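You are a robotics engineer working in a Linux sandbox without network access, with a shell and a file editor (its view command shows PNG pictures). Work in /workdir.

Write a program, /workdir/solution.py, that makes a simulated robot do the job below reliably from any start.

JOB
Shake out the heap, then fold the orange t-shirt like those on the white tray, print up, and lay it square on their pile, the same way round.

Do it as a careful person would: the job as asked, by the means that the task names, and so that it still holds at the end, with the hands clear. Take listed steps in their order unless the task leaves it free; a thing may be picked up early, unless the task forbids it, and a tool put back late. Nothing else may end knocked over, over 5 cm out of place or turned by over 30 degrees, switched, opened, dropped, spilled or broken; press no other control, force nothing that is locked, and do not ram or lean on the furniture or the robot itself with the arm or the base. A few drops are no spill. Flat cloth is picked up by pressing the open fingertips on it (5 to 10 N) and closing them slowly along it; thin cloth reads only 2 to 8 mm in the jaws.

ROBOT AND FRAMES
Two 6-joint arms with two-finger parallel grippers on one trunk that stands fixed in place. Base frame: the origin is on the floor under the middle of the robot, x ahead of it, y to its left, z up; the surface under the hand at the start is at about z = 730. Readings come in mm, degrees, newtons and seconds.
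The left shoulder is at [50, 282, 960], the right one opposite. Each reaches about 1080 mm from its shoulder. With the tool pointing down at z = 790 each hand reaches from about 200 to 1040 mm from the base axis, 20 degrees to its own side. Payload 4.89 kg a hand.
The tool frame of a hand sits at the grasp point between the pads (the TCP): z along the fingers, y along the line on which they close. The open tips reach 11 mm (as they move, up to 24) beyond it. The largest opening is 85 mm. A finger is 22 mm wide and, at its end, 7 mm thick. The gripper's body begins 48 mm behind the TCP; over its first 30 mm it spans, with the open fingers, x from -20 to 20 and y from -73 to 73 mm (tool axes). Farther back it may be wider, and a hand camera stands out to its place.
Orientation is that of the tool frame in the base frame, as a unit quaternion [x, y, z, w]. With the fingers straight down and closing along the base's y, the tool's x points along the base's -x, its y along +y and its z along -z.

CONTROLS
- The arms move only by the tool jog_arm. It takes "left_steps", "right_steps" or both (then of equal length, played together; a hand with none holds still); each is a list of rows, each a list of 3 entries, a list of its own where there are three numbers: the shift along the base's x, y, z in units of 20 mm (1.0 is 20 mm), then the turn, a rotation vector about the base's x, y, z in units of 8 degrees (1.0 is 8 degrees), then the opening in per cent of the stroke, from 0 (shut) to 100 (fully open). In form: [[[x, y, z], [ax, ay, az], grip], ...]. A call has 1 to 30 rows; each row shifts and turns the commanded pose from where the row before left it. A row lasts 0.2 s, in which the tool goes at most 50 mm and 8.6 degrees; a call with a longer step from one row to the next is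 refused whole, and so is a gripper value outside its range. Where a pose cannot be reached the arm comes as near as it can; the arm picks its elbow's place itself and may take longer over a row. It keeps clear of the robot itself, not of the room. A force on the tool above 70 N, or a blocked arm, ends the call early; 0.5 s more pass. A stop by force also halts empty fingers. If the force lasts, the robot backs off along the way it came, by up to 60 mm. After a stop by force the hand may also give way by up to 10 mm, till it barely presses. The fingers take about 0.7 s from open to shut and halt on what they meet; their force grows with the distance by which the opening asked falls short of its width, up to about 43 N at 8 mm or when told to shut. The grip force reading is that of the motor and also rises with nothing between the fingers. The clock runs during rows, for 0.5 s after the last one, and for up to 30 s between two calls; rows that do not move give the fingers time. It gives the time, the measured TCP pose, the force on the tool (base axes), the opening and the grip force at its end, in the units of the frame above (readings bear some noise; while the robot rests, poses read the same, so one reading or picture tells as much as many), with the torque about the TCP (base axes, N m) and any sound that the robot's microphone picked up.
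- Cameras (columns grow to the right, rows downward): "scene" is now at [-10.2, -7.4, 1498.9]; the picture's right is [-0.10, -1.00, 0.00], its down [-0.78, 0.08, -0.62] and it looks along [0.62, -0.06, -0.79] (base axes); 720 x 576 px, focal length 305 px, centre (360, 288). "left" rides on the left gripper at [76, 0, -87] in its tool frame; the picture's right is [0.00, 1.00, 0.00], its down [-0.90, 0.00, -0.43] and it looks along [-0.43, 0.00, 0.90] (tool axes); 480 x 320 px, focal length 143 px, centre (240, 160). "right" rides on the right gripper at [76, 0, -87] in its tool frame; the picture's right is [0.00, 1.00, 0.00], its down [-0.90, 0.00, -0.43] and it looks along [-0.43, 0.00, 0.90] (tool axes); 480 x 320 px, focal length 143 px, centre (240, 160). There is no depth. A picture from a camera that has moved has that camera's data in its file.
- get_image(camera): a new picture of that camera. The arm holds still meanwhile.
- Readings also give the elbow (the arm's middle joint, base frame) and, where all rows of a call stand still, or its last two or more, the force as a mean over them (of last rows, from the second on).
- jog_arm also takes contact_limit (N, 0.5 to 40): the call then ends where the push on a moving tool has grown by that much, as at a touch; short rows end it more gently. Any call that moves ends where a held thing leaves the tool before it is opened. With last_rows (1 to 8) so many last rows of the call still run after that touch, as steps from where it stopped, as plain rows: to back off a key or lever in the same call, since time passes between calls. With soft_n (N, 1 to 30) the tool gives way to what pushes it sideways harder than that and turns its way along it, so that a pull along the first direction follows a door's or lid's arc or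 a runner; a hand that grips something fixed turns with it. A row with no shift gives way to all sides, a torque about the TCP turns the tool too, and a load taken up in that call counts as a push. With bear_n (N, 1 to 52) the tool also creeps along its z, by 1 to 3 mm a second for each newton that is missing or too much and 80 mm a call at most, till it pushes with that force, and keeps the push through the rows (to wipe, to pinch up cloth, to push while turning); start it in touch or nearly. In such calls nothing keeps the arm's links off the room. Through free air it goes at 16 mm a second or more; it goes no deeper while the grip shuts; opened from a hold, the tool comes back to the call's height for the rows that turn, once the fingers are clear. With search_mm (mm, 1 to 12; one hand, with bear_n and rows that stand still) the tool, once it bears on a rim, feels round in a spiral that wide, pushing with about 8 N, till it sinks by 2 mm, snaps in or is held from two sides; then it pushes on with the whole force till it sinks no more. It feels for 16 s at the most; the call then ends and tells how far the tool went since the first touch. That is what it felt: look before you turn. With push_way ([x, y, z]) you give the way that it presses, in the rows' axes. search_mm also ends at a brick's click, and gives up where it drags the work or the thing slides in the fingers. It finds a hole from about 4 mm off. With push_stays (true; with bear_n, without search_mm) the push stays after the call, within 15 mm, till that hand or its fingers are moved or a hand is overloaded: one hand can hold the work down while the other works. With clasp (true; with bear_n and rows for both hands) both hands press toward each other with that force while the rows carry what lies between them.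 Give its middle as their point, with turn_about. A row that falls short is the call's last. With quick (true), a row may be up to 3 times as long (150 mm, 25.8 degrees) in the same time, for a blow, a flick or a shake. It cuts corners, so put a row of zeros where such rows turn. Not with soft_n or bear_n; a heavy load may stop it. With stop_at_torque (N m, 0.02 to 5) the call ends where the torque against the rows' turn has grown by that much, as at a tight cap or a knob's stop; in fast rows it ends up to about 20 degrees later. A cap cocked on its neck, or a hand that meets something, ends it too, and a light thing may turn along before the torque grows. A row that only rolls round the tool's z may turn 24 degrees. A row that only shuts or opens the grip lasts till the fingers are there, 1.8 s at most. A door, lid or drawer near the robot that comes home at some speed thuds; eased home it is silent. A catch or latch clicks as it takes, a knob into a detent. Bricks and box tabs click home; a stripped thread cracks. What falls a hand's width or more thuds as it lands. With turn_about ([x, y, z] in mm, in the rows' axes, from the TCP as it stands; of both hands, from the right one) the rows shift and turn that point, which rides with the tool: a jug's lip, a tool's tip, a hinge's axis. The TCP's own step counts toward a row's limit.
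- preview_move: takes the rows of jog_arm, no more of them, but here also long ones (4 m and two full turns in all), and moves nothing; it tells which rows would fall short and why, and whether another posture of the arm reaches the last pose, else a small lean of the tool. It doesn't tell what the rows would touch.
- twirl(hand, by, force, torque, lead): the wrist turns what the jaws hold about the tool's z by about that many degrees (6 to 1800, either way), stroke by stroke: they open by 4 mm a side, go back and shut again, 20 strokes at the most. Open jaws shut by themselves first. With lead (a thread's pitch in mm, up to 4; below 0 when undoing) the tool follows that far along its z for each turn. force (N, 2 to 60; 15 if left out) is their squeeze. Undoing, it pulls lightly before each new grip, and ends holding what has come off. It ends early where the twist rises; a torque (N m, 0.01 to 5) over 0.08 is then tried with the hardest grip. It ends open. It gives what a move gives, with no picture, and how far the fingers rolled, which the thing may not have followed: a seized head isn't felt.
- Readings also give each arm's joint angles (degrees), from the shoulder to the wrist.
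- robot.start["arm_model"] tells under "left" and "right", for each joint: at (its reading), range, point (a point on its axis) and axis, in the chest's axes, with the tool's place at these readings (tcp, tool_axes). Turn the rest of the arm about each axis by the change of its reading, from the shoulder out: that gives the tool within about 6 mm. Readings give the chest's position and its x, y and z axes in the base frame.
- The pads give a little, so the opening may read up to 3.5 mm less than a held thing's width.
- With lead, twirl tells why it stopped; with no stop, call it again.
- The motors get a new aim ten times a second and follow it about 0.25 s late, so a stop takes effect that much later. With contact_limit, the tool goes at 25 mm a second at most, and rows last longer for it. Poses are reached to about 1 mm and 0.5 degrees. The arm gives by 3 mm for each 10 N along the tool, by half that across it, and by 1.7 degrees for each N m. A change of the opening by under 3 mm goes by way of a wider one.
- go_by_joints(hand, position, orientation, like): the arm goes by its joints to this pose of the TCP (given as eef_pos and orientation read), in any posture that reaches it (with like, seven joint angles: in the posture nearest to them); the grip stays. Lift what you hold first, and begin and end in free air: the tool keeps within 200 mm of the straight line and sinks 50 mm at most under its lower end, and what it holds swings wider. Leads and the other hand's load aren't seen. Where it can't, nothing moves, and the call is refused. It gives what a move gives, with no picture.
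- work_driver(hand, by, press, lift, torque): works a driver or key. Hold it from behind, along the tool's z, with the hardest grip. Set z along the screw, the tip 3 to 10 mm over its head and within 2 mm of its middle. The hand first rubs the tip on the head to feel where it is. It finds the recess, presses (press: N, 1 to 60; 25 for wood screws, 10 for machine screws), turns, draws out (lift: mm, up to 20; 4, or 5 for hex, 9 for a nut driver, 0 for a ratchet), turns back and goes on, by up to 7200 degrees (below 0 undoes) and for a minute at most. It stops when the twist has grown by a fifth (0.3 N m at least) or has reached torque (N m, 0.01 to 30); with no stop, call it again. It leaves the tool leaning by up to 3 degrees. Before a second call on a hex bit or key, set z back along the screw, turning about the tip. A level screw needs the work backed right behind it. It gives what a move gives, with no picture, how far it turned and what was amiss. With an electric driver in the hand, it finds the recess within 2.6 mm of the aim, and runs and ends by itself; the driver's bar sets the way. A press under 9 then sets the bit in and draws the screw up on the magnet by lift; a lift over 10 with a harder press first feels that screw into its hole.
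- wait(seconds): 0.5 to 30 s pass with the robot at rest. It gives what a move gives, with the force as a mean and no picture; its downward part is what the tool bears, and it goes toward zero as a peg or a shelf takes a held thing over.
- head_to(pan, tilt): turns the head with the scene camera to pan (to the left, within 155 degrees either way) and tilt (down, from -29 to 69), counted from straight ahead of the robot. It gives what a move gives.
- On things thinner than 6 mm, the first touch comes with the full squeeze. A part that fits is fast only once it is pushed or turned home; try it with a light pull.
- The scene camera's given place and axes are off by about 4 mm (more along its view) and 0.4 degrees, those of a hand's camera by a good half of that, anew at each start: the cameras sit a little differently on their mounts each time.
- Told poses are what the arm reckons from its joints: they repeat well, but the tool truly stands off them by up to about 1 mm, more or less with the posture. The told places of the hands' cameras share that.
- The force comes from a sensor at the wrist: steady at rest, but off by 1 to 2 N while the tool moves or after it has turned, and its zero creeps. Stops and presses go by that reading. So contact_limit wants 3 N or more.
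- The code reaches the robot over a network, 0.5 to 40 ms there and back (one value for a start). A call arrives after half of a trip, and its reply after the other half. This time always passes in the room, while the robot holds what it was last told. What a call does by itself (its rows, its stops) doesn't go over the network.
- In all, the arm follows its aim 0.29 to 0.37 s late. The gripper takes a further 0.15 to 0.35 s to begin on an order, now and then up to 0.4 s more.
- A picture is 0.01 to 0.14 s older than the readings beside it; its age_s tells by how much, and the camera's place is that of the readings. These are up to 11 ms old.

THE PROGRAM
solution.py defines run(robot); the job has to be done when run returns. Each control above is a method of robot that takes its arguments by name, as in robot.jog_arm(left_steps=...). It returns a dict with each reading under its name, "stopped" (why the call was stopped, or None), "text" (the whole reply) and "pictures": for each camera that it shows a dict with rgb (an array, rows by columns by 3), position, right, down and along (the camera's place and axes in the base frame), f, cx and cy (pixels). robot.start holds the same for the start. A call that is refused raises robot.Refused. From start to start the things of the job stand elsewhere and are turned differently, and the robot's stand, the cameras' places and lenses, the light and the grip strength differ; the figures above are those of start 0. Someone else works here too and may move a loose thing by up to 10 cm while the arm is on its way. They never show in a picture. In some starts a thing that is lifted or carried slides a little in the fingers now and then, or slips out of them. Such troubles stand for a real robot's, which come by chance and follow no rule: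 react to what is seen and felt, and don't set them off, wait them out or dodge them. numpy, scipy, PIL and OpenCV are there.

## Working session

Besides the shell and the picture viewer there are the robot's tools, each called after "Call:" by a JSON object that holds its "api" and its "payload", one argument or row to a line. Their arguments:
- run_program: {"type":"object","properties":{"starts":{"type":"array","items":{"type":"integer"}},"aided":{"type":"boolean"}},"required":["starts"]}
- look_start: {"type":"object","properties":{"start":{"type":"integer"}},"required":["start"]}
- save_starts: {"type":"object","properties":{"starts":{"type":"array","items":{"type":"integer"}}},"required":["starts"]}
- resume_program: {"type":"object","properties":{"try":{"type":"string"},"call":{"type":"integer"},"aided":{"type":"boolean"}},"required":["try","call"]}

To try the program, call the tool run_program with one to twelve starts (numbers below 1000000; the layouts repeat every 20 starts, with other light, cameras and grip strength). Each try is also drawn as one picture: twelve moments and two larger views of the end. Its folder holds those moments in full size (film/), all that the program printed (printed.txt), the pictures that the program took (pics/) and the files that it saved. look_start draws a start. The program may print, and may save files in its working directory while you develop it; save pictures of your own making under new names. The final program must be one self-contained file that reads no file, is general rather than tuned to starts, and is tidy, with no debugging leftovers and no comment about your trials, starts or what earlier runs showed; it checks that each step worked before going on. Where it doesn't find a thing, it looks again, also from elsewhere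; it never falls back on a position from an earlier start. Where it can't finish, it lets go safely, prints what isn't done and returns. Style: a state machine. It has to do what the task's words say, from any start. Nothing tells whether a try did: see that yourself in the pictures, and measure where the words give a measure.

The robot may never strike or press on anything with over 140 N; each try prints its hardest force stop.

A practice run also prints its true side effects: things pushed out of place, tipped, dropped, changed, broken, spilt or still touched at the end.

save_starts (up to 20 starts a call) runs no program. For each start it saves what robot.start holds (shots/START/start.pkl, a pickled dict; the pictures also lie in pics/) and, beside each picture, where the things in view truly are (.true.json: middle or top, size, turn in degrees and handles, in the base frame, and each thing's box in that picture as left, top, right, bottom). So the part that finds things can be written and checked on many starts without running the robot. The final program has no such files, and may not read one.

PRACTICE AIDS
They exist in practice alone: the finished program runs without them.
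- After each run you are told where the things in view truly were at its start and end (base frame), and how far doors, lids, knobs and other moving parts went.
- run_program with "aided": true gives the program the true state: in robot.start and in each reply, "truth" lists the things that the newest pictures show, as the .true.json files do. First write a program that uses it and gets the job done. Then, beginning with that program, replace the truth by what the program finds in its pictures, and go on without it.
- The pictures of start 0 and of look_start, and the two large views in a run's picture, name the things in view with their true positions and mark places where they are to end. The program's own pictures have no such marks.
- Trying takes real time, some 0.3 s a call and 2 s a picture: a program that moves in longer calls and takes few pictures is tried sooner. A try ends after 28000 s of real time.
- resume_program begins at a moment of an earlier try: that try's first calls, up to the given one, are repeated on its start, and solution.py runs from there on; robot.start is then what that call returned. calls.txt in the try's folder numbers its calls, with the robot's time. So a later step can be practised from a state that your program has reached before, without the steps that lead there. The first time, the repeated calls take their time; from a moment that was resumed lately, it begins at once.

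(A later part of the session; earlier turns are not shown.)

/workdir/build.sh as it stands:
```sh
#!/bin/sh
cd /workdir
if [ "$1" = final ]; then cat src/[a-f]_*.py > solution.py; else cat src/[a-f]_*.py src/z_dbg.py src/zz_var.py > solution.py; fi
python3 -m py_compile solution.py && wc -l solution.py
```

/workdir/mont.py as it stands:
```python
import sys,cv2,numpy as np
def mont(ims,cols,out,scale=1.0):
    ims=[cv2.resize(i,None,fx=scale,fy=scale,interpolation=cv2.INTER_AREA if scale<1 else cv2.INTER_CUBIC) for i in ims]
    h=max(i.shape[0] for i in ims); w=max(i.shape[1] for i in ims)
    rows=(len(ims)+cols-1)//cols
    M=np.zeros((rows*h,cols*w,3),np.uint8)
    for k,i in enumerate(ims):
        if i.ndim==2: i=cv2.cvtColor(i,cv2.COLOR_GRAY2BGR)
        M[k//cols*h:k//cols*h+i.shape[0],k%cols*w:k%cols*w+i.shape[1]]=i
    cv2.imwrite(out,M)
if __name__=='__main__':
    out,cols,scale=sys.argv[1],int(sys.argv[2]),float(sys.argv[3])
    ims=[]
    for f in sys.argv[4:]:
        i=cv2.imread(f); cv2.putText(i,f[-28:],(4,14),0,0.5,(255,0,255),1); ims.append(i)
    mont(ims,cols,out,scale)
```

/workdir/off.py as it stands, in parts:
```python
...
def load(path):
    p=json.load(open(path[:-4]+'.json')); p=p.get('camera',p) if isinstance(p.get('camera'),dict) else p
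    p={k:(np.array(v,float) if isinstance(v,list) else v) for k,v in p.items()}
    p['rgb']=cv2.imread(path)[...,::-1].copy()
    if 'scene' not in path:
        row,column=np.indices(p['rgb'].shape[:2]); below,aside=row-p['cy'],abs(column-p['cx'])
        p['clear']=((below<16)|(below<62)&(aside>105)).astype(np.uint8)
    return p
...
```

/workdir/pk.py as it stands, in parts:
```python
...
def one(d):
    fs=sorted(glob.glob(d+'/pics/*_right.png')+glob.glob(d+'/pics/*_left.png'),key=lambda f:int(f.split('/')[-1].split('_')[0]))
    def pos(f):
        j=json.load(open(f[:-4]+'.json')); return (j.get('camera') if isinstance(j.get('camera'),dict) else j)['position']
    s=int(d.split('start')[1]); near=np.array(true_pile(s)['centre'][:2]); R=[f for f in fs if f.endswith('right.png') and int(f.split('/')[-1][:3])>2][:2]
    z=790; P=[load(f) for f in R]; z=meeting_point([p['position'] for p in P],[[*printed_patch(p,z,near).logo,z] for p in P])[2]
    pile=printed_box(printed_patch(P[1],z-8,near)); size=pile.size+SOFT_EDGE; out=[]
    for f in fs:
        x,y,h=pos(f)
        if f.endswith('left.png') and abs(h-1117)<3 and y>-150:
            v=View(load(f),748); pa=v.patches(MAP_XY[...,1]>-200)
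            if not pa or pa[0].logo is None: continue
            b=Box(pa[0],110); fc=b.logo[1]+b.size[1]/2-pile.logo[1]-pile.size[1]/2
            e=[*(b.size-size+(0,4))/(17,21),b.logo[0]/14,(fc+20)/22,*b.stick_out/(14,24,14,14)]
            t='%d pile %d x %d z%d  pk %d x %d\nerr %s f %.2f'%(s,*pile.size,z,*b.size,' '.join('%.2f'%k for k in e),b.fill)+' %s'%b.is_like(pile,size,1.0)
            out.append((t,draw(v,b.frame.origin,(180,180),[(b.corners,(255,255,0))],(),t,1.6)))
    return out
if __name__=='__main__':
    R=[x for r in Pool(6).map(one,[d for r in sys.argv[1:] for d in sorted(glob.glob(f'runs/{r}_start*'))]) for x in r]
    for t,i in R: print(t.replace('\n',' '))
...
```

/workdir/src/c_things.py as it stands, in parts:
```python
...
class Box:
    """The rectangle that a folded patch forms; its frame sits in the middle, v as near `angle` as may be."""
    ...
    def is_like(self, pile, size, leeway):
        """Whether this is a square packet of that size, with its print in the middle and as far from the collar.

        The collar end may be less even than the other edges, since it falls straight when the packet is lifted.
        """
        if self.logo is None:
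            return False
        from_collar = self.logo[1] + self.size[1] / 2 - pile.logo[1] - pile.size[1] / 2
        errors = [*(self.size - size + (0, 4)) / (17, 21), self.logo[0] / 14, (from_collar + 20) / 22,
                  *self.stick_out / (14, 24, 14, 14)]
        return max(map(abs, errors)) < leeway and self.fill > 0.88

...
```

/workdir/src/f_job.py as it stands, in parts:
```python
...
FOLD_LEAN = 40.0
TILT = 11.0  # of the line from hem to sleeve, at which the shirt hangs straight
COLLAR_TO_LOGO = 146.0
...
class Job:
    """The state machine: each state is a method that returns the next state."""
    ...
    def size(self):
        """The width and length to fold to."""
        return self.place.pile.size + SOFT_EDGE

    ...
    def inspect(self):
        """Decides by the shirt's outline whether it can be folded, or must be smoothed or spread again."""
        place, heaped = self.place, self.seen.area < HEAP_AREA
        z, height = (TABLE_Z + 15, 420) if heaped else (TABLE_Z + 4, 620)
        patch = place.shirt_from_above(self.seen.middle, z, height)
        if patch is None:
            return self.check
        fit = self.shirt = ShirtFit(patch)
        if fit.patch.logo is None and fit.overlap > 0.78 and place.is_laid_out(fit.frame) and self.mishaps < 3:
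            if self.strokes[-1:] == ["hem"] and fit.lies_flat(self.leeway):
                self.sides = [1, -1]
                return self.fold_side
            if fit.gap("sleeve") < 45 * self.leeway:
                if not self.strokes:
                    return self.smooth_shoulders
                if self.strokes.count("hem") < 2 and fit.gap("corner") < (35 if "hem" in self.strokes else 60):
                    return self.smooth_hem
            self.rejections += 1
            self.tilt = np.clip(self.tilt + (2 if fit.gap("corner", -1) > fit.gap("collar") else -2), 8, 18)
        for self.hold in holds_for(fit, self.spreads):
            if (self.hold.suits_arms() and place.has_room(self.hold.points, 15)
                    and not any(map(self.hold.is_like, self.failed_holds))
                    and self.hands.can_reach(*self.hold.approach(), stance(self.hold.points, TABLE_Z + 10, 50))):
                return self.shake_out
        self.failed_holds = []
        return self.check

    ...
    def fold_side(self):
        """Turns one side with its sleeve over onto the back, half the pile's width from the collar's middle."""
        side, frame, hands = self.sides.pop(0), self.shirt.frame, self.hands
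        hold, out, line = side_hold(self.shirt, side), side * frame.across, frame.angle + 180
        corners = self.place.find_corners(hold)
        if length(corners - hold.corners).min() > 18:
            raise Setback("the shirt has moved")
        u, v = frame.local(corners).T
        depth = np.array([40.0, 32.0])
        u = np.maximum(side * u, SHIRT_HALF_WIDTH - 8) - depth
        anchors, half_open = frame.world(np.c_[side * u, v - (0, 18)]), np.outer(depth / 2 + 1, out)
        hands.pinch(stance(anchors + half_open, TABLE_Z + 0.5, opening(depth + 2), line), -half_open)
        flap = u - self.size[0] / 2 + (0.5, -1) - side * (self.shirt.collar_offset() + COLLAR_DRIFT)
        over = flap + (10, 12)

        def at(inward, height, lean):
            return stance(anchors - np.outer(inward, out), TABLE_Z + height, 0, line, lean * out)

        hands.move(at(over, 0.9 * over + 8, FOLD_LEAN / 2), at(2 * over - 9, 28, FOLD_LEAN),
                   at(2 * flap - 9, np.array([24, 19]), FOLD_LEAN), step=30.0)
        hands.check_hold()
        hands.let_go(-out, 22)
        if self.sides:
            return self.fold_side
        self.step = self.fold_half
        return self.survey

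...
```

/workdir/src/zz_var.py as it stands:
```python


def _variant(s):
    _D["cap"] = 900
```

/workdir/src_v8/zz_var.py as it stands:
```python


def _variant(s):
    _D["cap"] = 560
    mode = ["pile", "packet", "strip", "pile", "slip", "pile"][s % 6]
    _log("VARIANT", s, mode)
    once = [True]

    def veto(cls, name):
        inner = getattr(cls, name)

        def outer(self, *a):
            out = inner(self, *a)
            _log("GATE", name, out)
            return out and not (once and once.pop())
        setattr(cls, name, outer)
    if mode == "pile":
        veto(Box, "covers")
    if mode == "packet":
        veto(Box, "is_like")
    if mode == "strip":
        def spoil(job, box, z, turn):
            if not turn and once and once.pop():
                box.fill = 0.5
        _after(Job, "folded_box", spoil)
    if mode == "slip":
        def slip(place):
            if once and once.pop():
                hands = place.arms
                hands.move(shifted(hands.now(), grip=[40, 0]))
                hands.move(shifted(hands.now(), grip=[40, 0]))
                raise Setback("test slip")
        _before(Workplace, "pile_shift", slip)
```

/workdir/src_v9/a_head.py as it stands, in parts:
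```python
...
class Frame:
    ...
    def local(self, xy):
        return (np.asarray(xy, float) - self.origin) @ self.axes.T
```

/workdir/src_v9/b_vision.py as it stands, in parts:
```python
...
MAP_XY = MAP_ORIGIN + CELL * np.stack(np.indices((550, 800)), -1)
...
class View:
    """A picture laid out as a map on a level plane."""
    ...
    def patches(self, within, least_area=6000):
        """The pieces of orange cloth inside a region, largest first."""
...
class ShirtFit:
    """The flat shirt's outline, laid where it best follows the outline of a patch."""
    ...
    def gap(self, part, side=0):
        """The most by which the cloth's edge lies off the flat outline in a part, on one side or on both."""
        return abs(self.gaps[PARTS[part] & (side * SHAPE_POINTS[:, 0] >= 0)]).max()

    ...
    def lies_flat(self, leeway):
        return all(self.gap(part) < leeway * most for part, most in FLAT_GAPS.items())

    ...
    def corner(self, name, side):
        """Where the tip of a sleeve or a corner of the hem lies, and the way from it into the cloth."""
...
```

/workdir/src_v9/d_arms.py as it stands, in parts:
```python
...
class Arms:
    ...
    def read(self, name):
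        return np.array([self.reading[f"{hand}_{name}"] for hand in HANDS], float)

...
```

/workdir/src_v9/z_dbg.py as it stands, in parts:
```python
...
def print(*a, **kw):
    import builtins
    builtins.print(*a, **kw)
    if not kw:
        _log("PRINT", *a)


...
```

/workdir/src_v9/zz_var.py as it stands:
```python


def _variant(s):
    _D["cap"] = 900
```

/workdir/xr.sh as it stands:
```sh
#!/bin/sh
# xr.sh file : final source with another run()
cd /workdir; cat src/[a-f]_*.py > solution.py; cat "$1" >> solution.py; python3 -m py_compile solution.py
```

View /workdir/v/b.png

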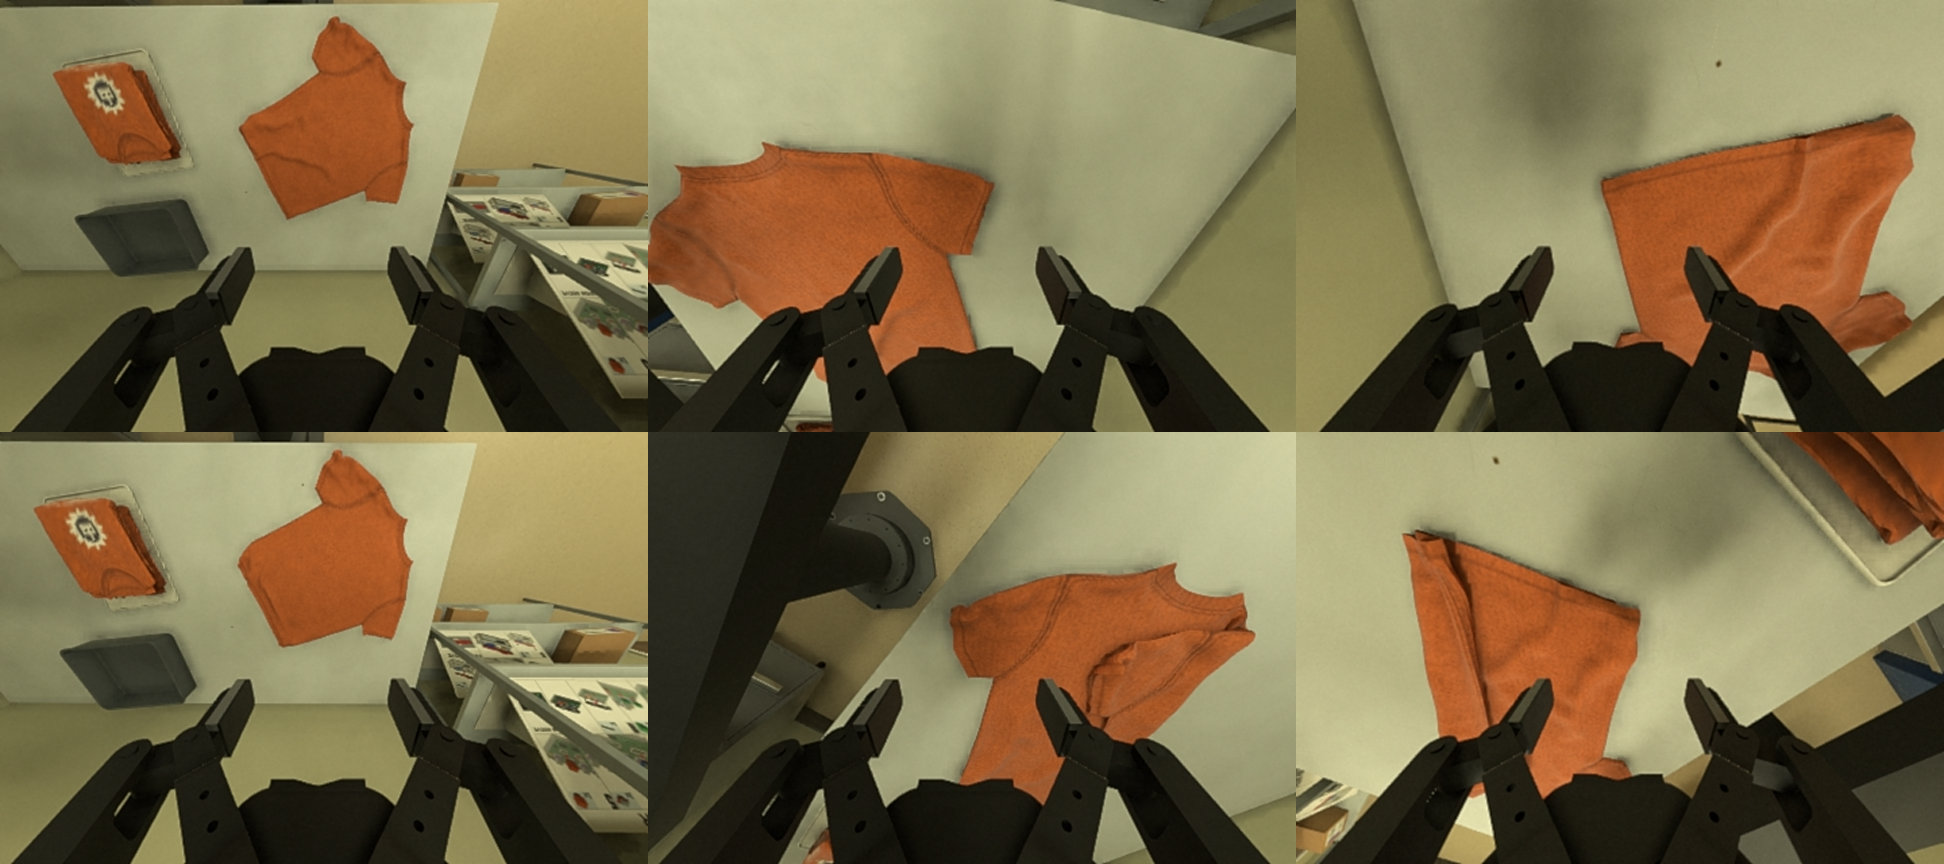

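View /workdir/v/strips025.png

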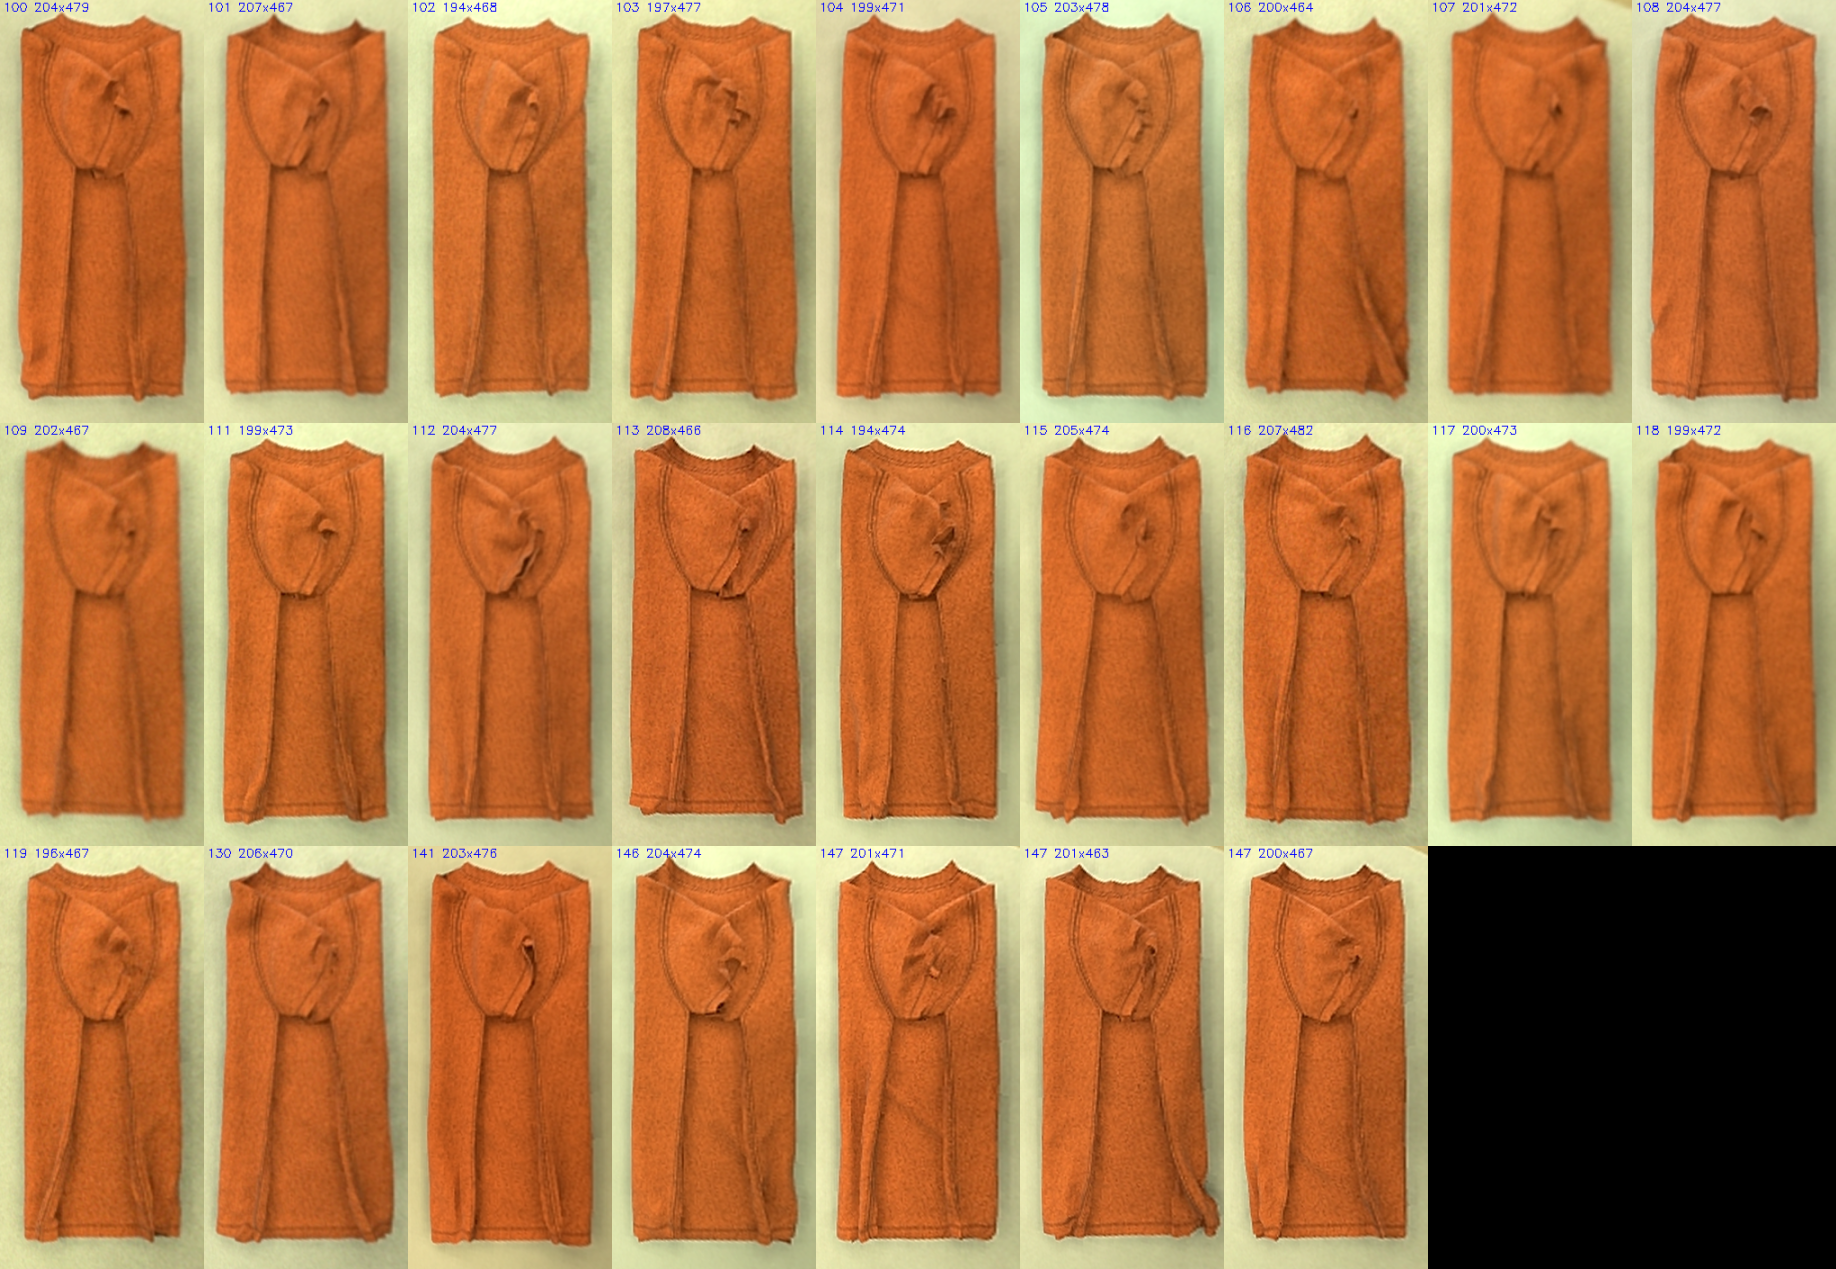

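```bash
cd /workdir; cat > prof.py <<'E'
"""prof.py RUN...: edge profile of every strip and side reach of every packet"""
import sys
from off import *
from multiprocessing import Pool
def pos(f):
    j=json.load(open(f[:-4]+'.json')); return (j.get('camera') if isinstance(j.get('camera'),dict) else j)['position']
def one(d):
    fs=sorted(glob.glob(d+'/pics/*_left.png'),key=lambda f:int(f.split('/')[-1].split('_')[0])); out=[]; flat=None
    for f in fs:
        x,y,h=pos(f)
        if abs(h-1353)<6: flat=f
        if abs(h-1108.5)<3 and y>-100:
            p=load(f); pa=View(p,740).patches(MAP_XY[...,1]>-200)
            if not pa: continue
            b=Box(pa[0],-70)
            if b.size[1]<400: continue
            u,v=b.frame.local(pa[0].outline).T; v=v+b.size[1]/2
            prof=[[int(round((s*u[(abs(v-c)<35)]).max())) for c in (70,150,230,310,380,440)] for s in (1,-1)]
            t=''
            if flat:
                fit=ShirtFit(View(load(flat),734).patches(MAP_XY[...,1]>-230)[0])
                t=' corners %s gaps %s'%([fit.frame.local(fit.corner('hem',s)[0]).round().astype(int).tolist() for s in (1,-1)],[int(fit.gap(n,s)) for n in ('flank','corner') for s in (1,-1)])
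            out.append('%s %s %s%s'%(d[5:],prof[0],prof[1],t))
        if abs(h-1117)<3 and y>-150 and out:
            v=View(load(f),748); pa=v.patches(MAP_XY[...,1]>-200)
            if not pa or pa[0].logo is None: continue
            b=Box(pa[0],110); u=b.frame.local(pa[0].outline)[:,0]-b.logo[0]
            out[-1]+=' | pk w%d reach %d %d logo %d'%(b.size[0],-u.min(),u.max(),b.logo[0])
    return out
if __name__=='__main__':
    for r in Pool(6).map(one,[d for r in sys.argv[1:] for d in sorted(glob.glob(f'runs/{r}_start*'))]):
        for x in r: print(x)
E
python3 prof.py 025 041 042; python3 pk.py 025 041 042 >/dev/null
```

```text
025_start100 [102, 101, 103, 107, 106, 105] [103, 102, 102, 105, 107, 105] corners [[167, 478], [-164, 480]] gaps [4, 6, 6, 7] | pk w207 reach 104 109 logo -3
025_start101 [102, 103, 104, 106, 106, 104] [102, 103, 105, 106, 106, 105] corners [[163, 477], [-166, 474]] gaps [4, 4, 8, 8] | pk w206 reach 92 119 logo -12
025_start102 [100, 96, 97, 100, 101, 101] [98, 99, 98, 98, 98, 96] corners [[166, 477], [-169, 474]] gaps [4, 2, 4, 4] | pk w198 reach 101 103 logo 0
025_start103 [98, 98, 100, 104, 105, 105] [98, 99, 99, 100, 105, 107] corners [[169, 475], [-166, 478]] gaps [4, 4, 4, 5] | pk w203 reach 102 108 logo -1
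025_start104 [98, 98, 101, 104, 104, 105] [97, 99, 100, 101, 103, 104] corners [[164, 476], [-167, 480]] gaps [4, 6, 6, 4] | pk w202 reach 106 100 logo 4
025_start105 [102, 100, 102, 107, 108, 107] [102, 102, 103, 104, 103, 103] corners [[165, 477], [-163, 479]] gaps [2, 2, 6, 8] | pk w205 reach 100 109 logo -2
025_start106 [97, 100, 100, 103, 105, 105] [98, 101, 101, 100, 101, 102] corners [[157, 475], [-166, 472]] gaps [5, 6, 12, 8] | pk w202 reach 99 111 logo -7
025_start107 [100, 100, 103, 103, 102, 103] [99, 100, 102, 103, 104, 105] corners [[161, 469], [-166, 472]] gaps [4, 4, 13, 8] | pk w203 reach 100 106 logo -3
025_start108 [103, 102, 101, 104, 107, 107] [101, 102, 103, 105, 106, 105] corners [[167, 478], [-164, 480]] gaps [4, 4, 8, 7] | pk w208 reach 104 108 logo -1
025_start109 [97, 100, 103, 105, 105, 104] [99, 100, 103, 105, 104, 103] corners [[163, 473], [-163, 477]] gaps [2, 4, 10, 9] | pk w203 reach 98 107 logo -4
025_start111 [99, 99, 101, 101, 101, 102] [100, 100, 100, 103, 105, 106] corners [[167, 474], [-169, 478]] gaps [4, 5, 6, 4] | pk w204 reach 101 108 logo -4
041_start112 [103, 102, 103, 103, 103, 104] [101, 102, 103, 103, 104, 104] corners [[165, 475], [-170, 478]] gaps [2, 4, 6, 4] | pk w202 reach 106 103 logo 0
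041_start113 [104, 103, 105, 110, 110, 112] [102, 103, 104, 107, 107, 107] corners [[167, 480], [-160, 475]] gaps [4, 4, 6, 13] | pk w212 reach 112 105 logo 3
041_start114 [98, 97, 98, 100, 101, 100] [98, 99, 98, 99, 99, 97] corners [[168, 475], [-167, 478]] gaps [4, 4, 5, 6] | pk w198 reach 101 101 logo 0
041_start115 [100, 101, 103, 108, 109, 110] [102, 103, 103, 105, 109, 110] corners [[157, 474], [-166, 476]] gaps [7, 8, 16, 6] | pk w210 reach 114 104 logo 6
041_start116 [99, 101, 104, 105, 108, 108] [105, 104, 105, 106, 105, 102] corners [[160, 478], [-170, 475]] gaps [6, 8, 10, 4] | pk w209 reach 110 104 logo 1
041_start117 [102, 101, 100, 100, 101, 103] [99, 101, 100, 103, 105, 105] corners [[163, 476], [-168, 478]] gaps [4, 4, 8, 5] | pk w201 reach 100 105 logo -2
041_start118 [100, 98, 99, 102, 103, 103] [100, 100, 99, 103, 104, 105] corners [[168, 470], [-167, 477]] gaps [2, 4, 8, 4] | pk w202 reach 99 108 logo -5
041_start119 [100, 98, 99, 101, 101, 99] [97, 97, 99, 99, 99, 99] corners [[168, 473], [-166, 480]] gaps [4, 4, 6, 4] | pk w199 reach 103 99 logo 1
041_start130 [96, 99, 104, 107, 111, 111] [102, 101, 105, 108, 111, 114] corners [[163, 474], [-165, 475]] gaps [5, 7, 10, 8] | pk w208 reach 113 107 logo 0
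041_start141 [102, 100, 100, 104, 104, 104] [101, 102, 102, 105, 106, 103] corners [[166, 474], [-169, 477]] gaps [4, 2, 6, 4] | pk w204 reach 104 102 logo 1
041_start146 [101, 101, 104, 104, 103, 106] [101, 101, 103, 105, 105, 105] corners [[168, 477], [-166, 476]] gaps [4, 4, 4, 7] | pk w206 reach 107 106 logo 0
041_start147 [99, 100, 103, 102, 102, 102] [102, 102, 101, 100, 101, 103] corners [[171, 469], [-168, 475]] gaps [4, 2, 7, 4] | pk w204 reach 104 103 logo 0
041_start147 [100, 99, 101, 107, 111, 123] [99, 100, 101, 102, 103, 103] corners [[164, 473], [-170, 472]] gaps [2, 4, 8, 6] | pk w205 reach 123 104 logo 1
041_start147 [99, 99, 101, 102, 102, 102] [100, 102, 104, 105, 105, 98] corners [[165, 471], [-169, 472]] gaps [2, 4, 8, 6] | pk w202 reach 105 103 logo 0
042_start120 [105, 102, 102, 103, 104, 104] [102, 102, 104, 104, 106, 106] corners [[169, 476], [-170, 478]] gaps [5, 2, 5, 4] | pk w204 reach 112 107 logo -2
042_start122 [103, 102, 102, 103, 106, 107] [101, 100, 103, 105, 106, 106] corners [[168, 474], [-166, 479]] gaps [4, 4, 5, 5] | pk w206 reach 98 112 logo -8
042_start123 [99, 98, 98, 99, 101, 103] [96, 98, 100, 103, 104, 102] corners [[164, 478], [-167, 472]] gaps [4, 4, 8, 8] | pk w198 reach 105 98 logo 3
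042_start124 [100, 99, 104, 105, 108, 110] [99, 102, 102, 105, 107, 109] corners [[157, 472], [-160, 471]] gaps [8, 8, 14, 13] | pk w208 reach 106 113 logo -3
042_start125 [102, 102, 102, 104, 105, 106] [101, 103, 104, 105, 103, 98] corners [[164, 473], [-163, 477]] gaps [5, 5, 8, 9] | pk w204 reach 99 110 logo -4
042_start127 [101, 102, 106, 106, 110, 112] [104, 103, 106, 110, 110, 114] corners [[166, 475], [-166, 479]] gaps [2, 4, 6, 4] | pk w213 reach 108 112 logo -2
042_start128 [102, 100, 100, 104, 106, 106] [101, 101, 101, 101, 101, 102] corners [[167, 473], [-171, 474]] gaps [4, 2, 6, 4] | pk w202 reach 105 100 logo 2
042_start129 [102, 101, 103, 102, 104, 106] [102, 102, 104, 108, 107, 103] corners [[164, 478], [-167, 475]] gaps [4, 6, 7, 7] | pk w208 reach 105 107 logo -1
042_start131 [99, 98, 101, 104, 107, 107] [98, 99, 101, 104, 106, 104] corners [[162, 476], [-164, 473]] gaps [4, 5, 10, 11] | pk w204 reach 104 107 logo 0
042_start133 [101, 102, 105, 104, 106, 106] [103, 103, 103, 106, 106, 106] corners [[167, 477], [-172, 479]] gaps [2, 4, 5, 4] | pk w208 reach 106 106 logo -1
042_start134 [102, 101, 101, 103, 106, 107] [101, 101, 102, 102, 103, 103] corners [[170, 479], [-173, 478]] gaps [7, 5, 7, 6] | pk w203 reach 98 112 logo -5
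042_start135 [99, 100, 104, 108, 109, 111] [98, 100, 103, 113, 114, 112] corners [[162, 480], [-152, 466]] gaps [6, 11, 8, 23] | pk w218 reach 99 127 logo -13
```

View /workdir/v/a.png

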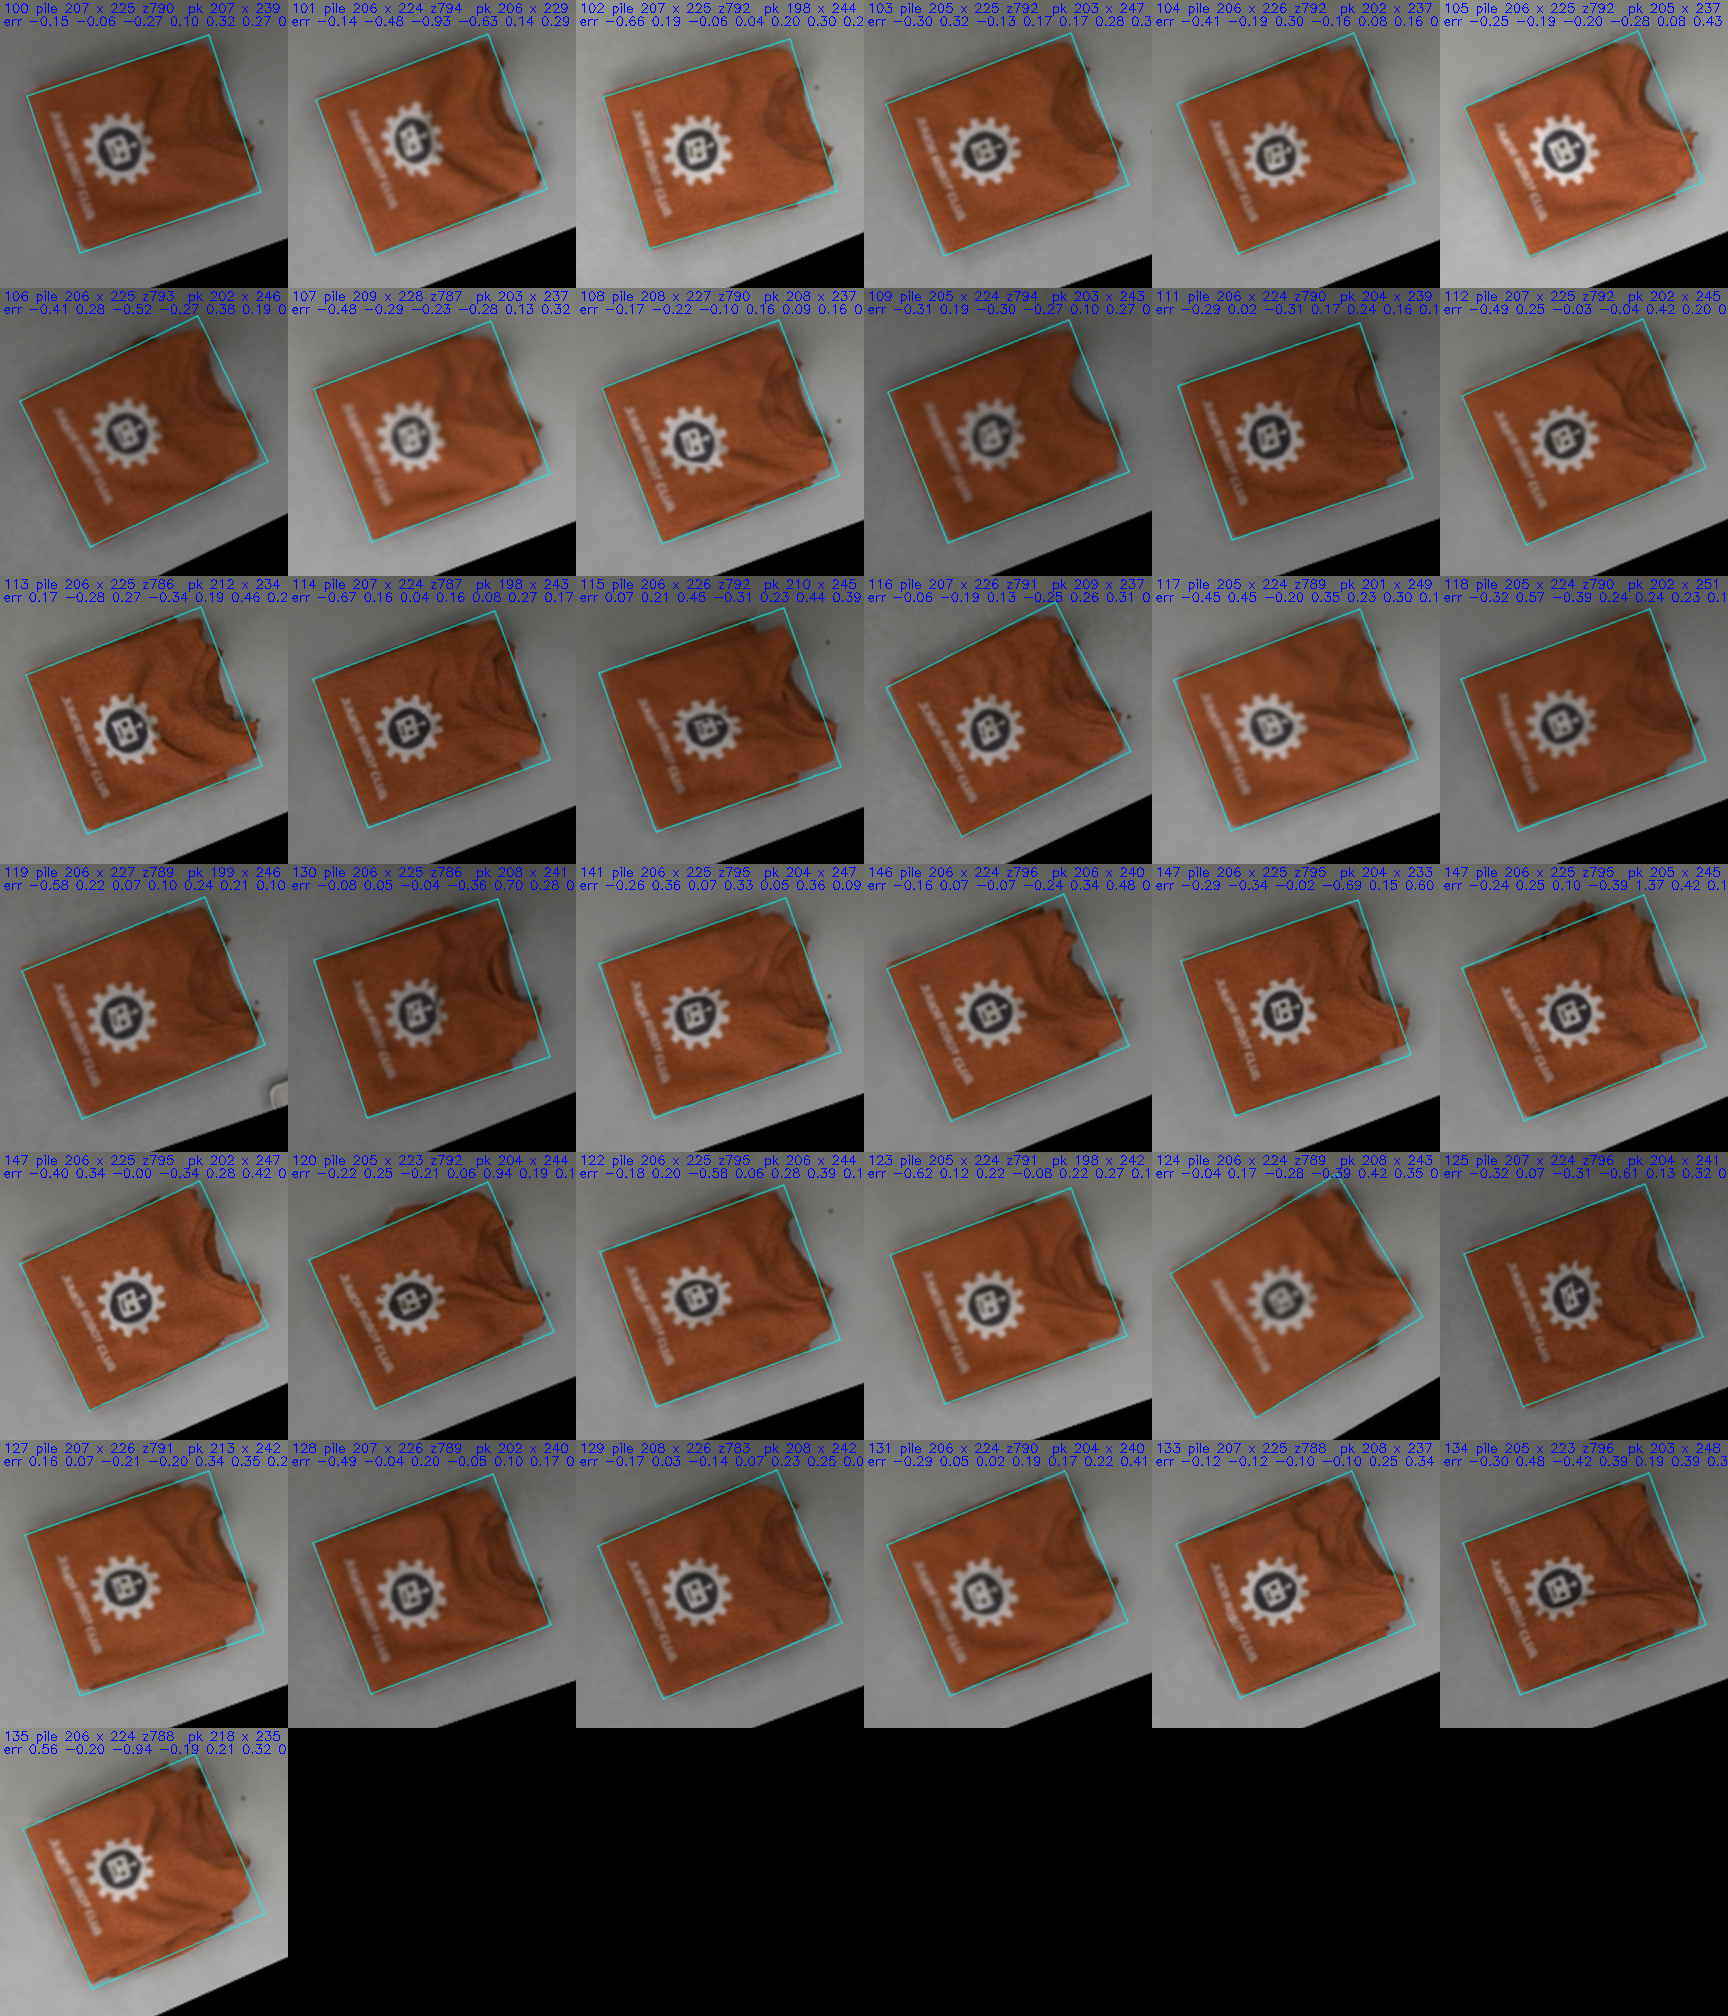

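```bash
cd /workdir; cp -r src src_v10; python3 - <<'E'
import re
def sub(path, old, new):
    s=open(path).read(); assert s.count(old)==1,(path,old); open(path,'w').write(s.replace(old,new))
sub('src/c_things.py','''        errors = [*(self.size - size + (0, 4)) / (17, 21), self.logo[0] / 14, (from_collar + 20) / 22,
''','''        beside = abs(self.frame.local(self.patch.outline)[:, 0] - self.logo[0]).max() - size[0] / 2
        errors = [*(self.size - size + (0, 4)) / (17, 21), self.logo[0] / 14, beside / 14, (from_collar + 20) / 22,
''')
sub('src/f_job.py','''            if self.strokes[-1:] == ["hem"] and fit.lies_flat(self.leeway):
''','''            passes = self.strokes.count("hem")
            if passes and fit.lies_flat(self.leeway) and (passes > 1 or fit.gap("corner") < 18):
''')
sub('src/f_job.py','''                if self.strokes.count("hem") < 2 and fit.gap("corner") < (35 if "hem" in self.strokes else 60):
''','''                if passes < 2 and fit.gap("corner") < (35 if passes else 60):
''')
sub('src/f_job.py','''        flap = u - self.size[0] / 2 + (0.5, -1) - side''','''        flap = u - self.size[0] / 2 + TAPER - side''')
sub('src/f_job.py','''TILT = 11.0''','''TAPER = np.array([-1.5, 5.0])  # folded over more at the sleeve and the hem, so that the lower half stays hidden
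TILT = 11.0''')
E
sed -i 's/^TAPER = .*/TAPER = np.array([-1.5, 5.0])  # added to a side flap at the sleeve and at the hem, so the lower half stays hidden/' src/f_job.py
grep -n "TAPER" src/f_job.py; cat > xp/r3.py <<'E'


_init = Job.__init__
def _i(self, robot):
    _init(self, robot); self.strokes = ["shoulders", "hem"]
Job.__init__ = _i
for _n in "inspect shake_out smooth_shoulders smooth_hem fold_side fold_half stack check unfold".split():
    def _w(f):
        def g(self):
            print(f.__name__, self.hands.reading["clock"], flush=True); return f(self)
        g.__name__ = f.__name__
        return g
    setattr(Job, _n, _w(getattr(Job, _n)))
E
./xr.sh xp/r3.py
```

```text
8:TAPER = np.array([-1.5, 5.0])  # added to a side flap at the sleeve and at the hem, so the lower half stays hidden
164:        flap = u - self.size[0] / 2 + TAPER - side * (self.shirt.collar_offset() + COLLAR_DRIFT)
```

Call:
{"api": "resume_program", "payload": {
  "try": "042_start135",
  "call": 87
}}

```text
start 135: the program ran to its end; ended at 280 s after 64 calls; force stops 0; side effects: none; picture: runs/043_start135/film.png
truly, at the start (base frame, mm): orange club t-shirt middle [674.0, 20.0, 765.0], its own corners (two of the hem, then the upper outer ends) [[593.0, 25.0, 732.0], [669.0, 43.0, 731.0], [691.0, -78.0, 731.0], [613.0, 93.0, 733.0]], the middle of its top edge [765.0, -33.0, 731.0], 17% lying open; folded orange t-shirt middle [524.0, -366.0, 786.0], turned -83.0 degrees; folded orange t-shirt middle [531.0, -367.0, 765.0], turned -81.0 degrees; folded orange t-shirt middle [536.0, -361.0, 744.0], turned -84.0 degrees; white shirt tray middle [529.0, -369.0, 735.0], turned -83.0 degrees
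truly, at the end (base frame, mm): orange club t-shirt middle [520.0, -367.0, 809.0], its own corners (two of the hem, then the upper outer ends) [[598.0, -310.0, 805.0], [624.0, -409.0, 807.0], [575.0, -382.0, 807.0], [547.0, -325.0, 810.0]], the middle of its top edge [644.0, -350.0, 796.0], 30% lying open; folded orange t-shirt middle [524.0, -366.0, 786.0], turned -83.0 degrees; folded orange t-shirt middle [531.0, -367.0, 765.0], turned -81.0 degrees; folded orange t-shirt middle [536.0, -361.0, 744.0], turned -84.0 degrees; white shirt tray middle [529.0, -369.0, 735.0], turned -83.0 degrees
inspect 163.8
smooth_hem 166.9
inspect 183.0
fold_side 185.9
fold_side 202.2
fold_half 220.5
stack 245.1
check 270.8
Done: the shirt is folded and lies square on the pile.
```

```bash
cd /workdir; ./build.sh final; diff final_v10.py solution.py; ls runs/043_start135/pics | grep png | tr '\n' ' '; python3 prof.py 043; python3 - <<'E'
import cv2,numpy as np,glob,json
fs=sorted([f for f in glob.glob('/workdir/runs/043_start135/pics/*.png') if 'scene' not in f])
def pos(f):
    j=json.load(open(f[:-4]+'.json')); return (j.get('camera') if isinstance(j.get('camera'),dict) else j)['position']
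keep=[f for f in fs if any(abs(pos(f)[2]-h)<4 for h in (1353,1108.5,1117)) and 'left' in f][-4:]+fs[-2:]
print(keep)
ims=[cv2.resize(cv2.imread(f),None,fx=1.35,fy=1.35,interpolation=cv2.INTER_CUBIC) for f in keep]
cv2.imwrite('/workdir/v/b.png',np.vstack([np.hstack(ims[:3]),np.hstack(ims[3:6])]))
E
```

```text
1095 solution.py
291c291,292
<         errors = [*(self.size - size + (0, 4)) / (17, 21), self.logo[0] / 14, (from_collar + 20) / 22,
---
>         beside = abs(self.frame.local(self.patch.outline)[:, 0] - self.logo[0]).max() - size[0] / 2
>         errors = [*(self.size - size + (0, 4)) / (17, 21), self.logo[0] / 14, beside / 14, (from_collar + 20) / 22,
813a815
> TAPER = np.array([-1.5, 5.0])  # added to a side flap at the sleeve and at the hem, so the lower half stays hidden
889c891,892
<             if self.strokes[-1:] == ["hem"] and fit.lies_flat(self.leeway):
---
>             passes = self.strokes.count("hem")
>             if passes and fit.lies_flat(self.leeway) and (passes > 1 or fit.gap("corner") < 18):
895c898
<                 if self.strokes.count("hem") < 2 and fit.gap("corner") < (35 if "hem" in self.strokes else 60):
---
>                 if passes < 2 and fit.gap("corner") < (35 if passes else 60):
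968c971
<         flap = u - self.size[0] / 2 + (0.5, -1) - side * (self.shirt.collar_offset() + COLLAR_DRIFT)
---
>         flap = u - self.size[0] / 2 + TAPER - side * (self.shirt.collar_offset() + COLLAR_DRIFT)
112_scene.png 114_right.png 116_right.png 118_left.png 121_left.png 122_right.png 129_scene.png 131_left.png 133_left.png 134_right.png 144_left.png 145_right.png 154_scene.png 156_left.png 165_scene.png 167_left.png 173_left.png 174_right.png 179_right.png 181_right.png 043_start135 [102, 100, 101, 102, 102, 100] [102, 103, 102, 101, 101, 99] corners [[168, 478], [-158, 472]] gaps [4, 4, 4, 16] | pk w202 reach 98 109 logo -5
['/workdir/runs/043_start135/pics/118_left.png', '/workdir/runs/043_start135/pics/131_left.png', '/workdir/runs/043_start135/pics/156_left.png', '/workdir/runs/043_start135/pics/167_left.png', '/workdir/runs/043_start135/pics/179_right.png', '/workdir/runs/043_start135/pics/181_right.png']
```

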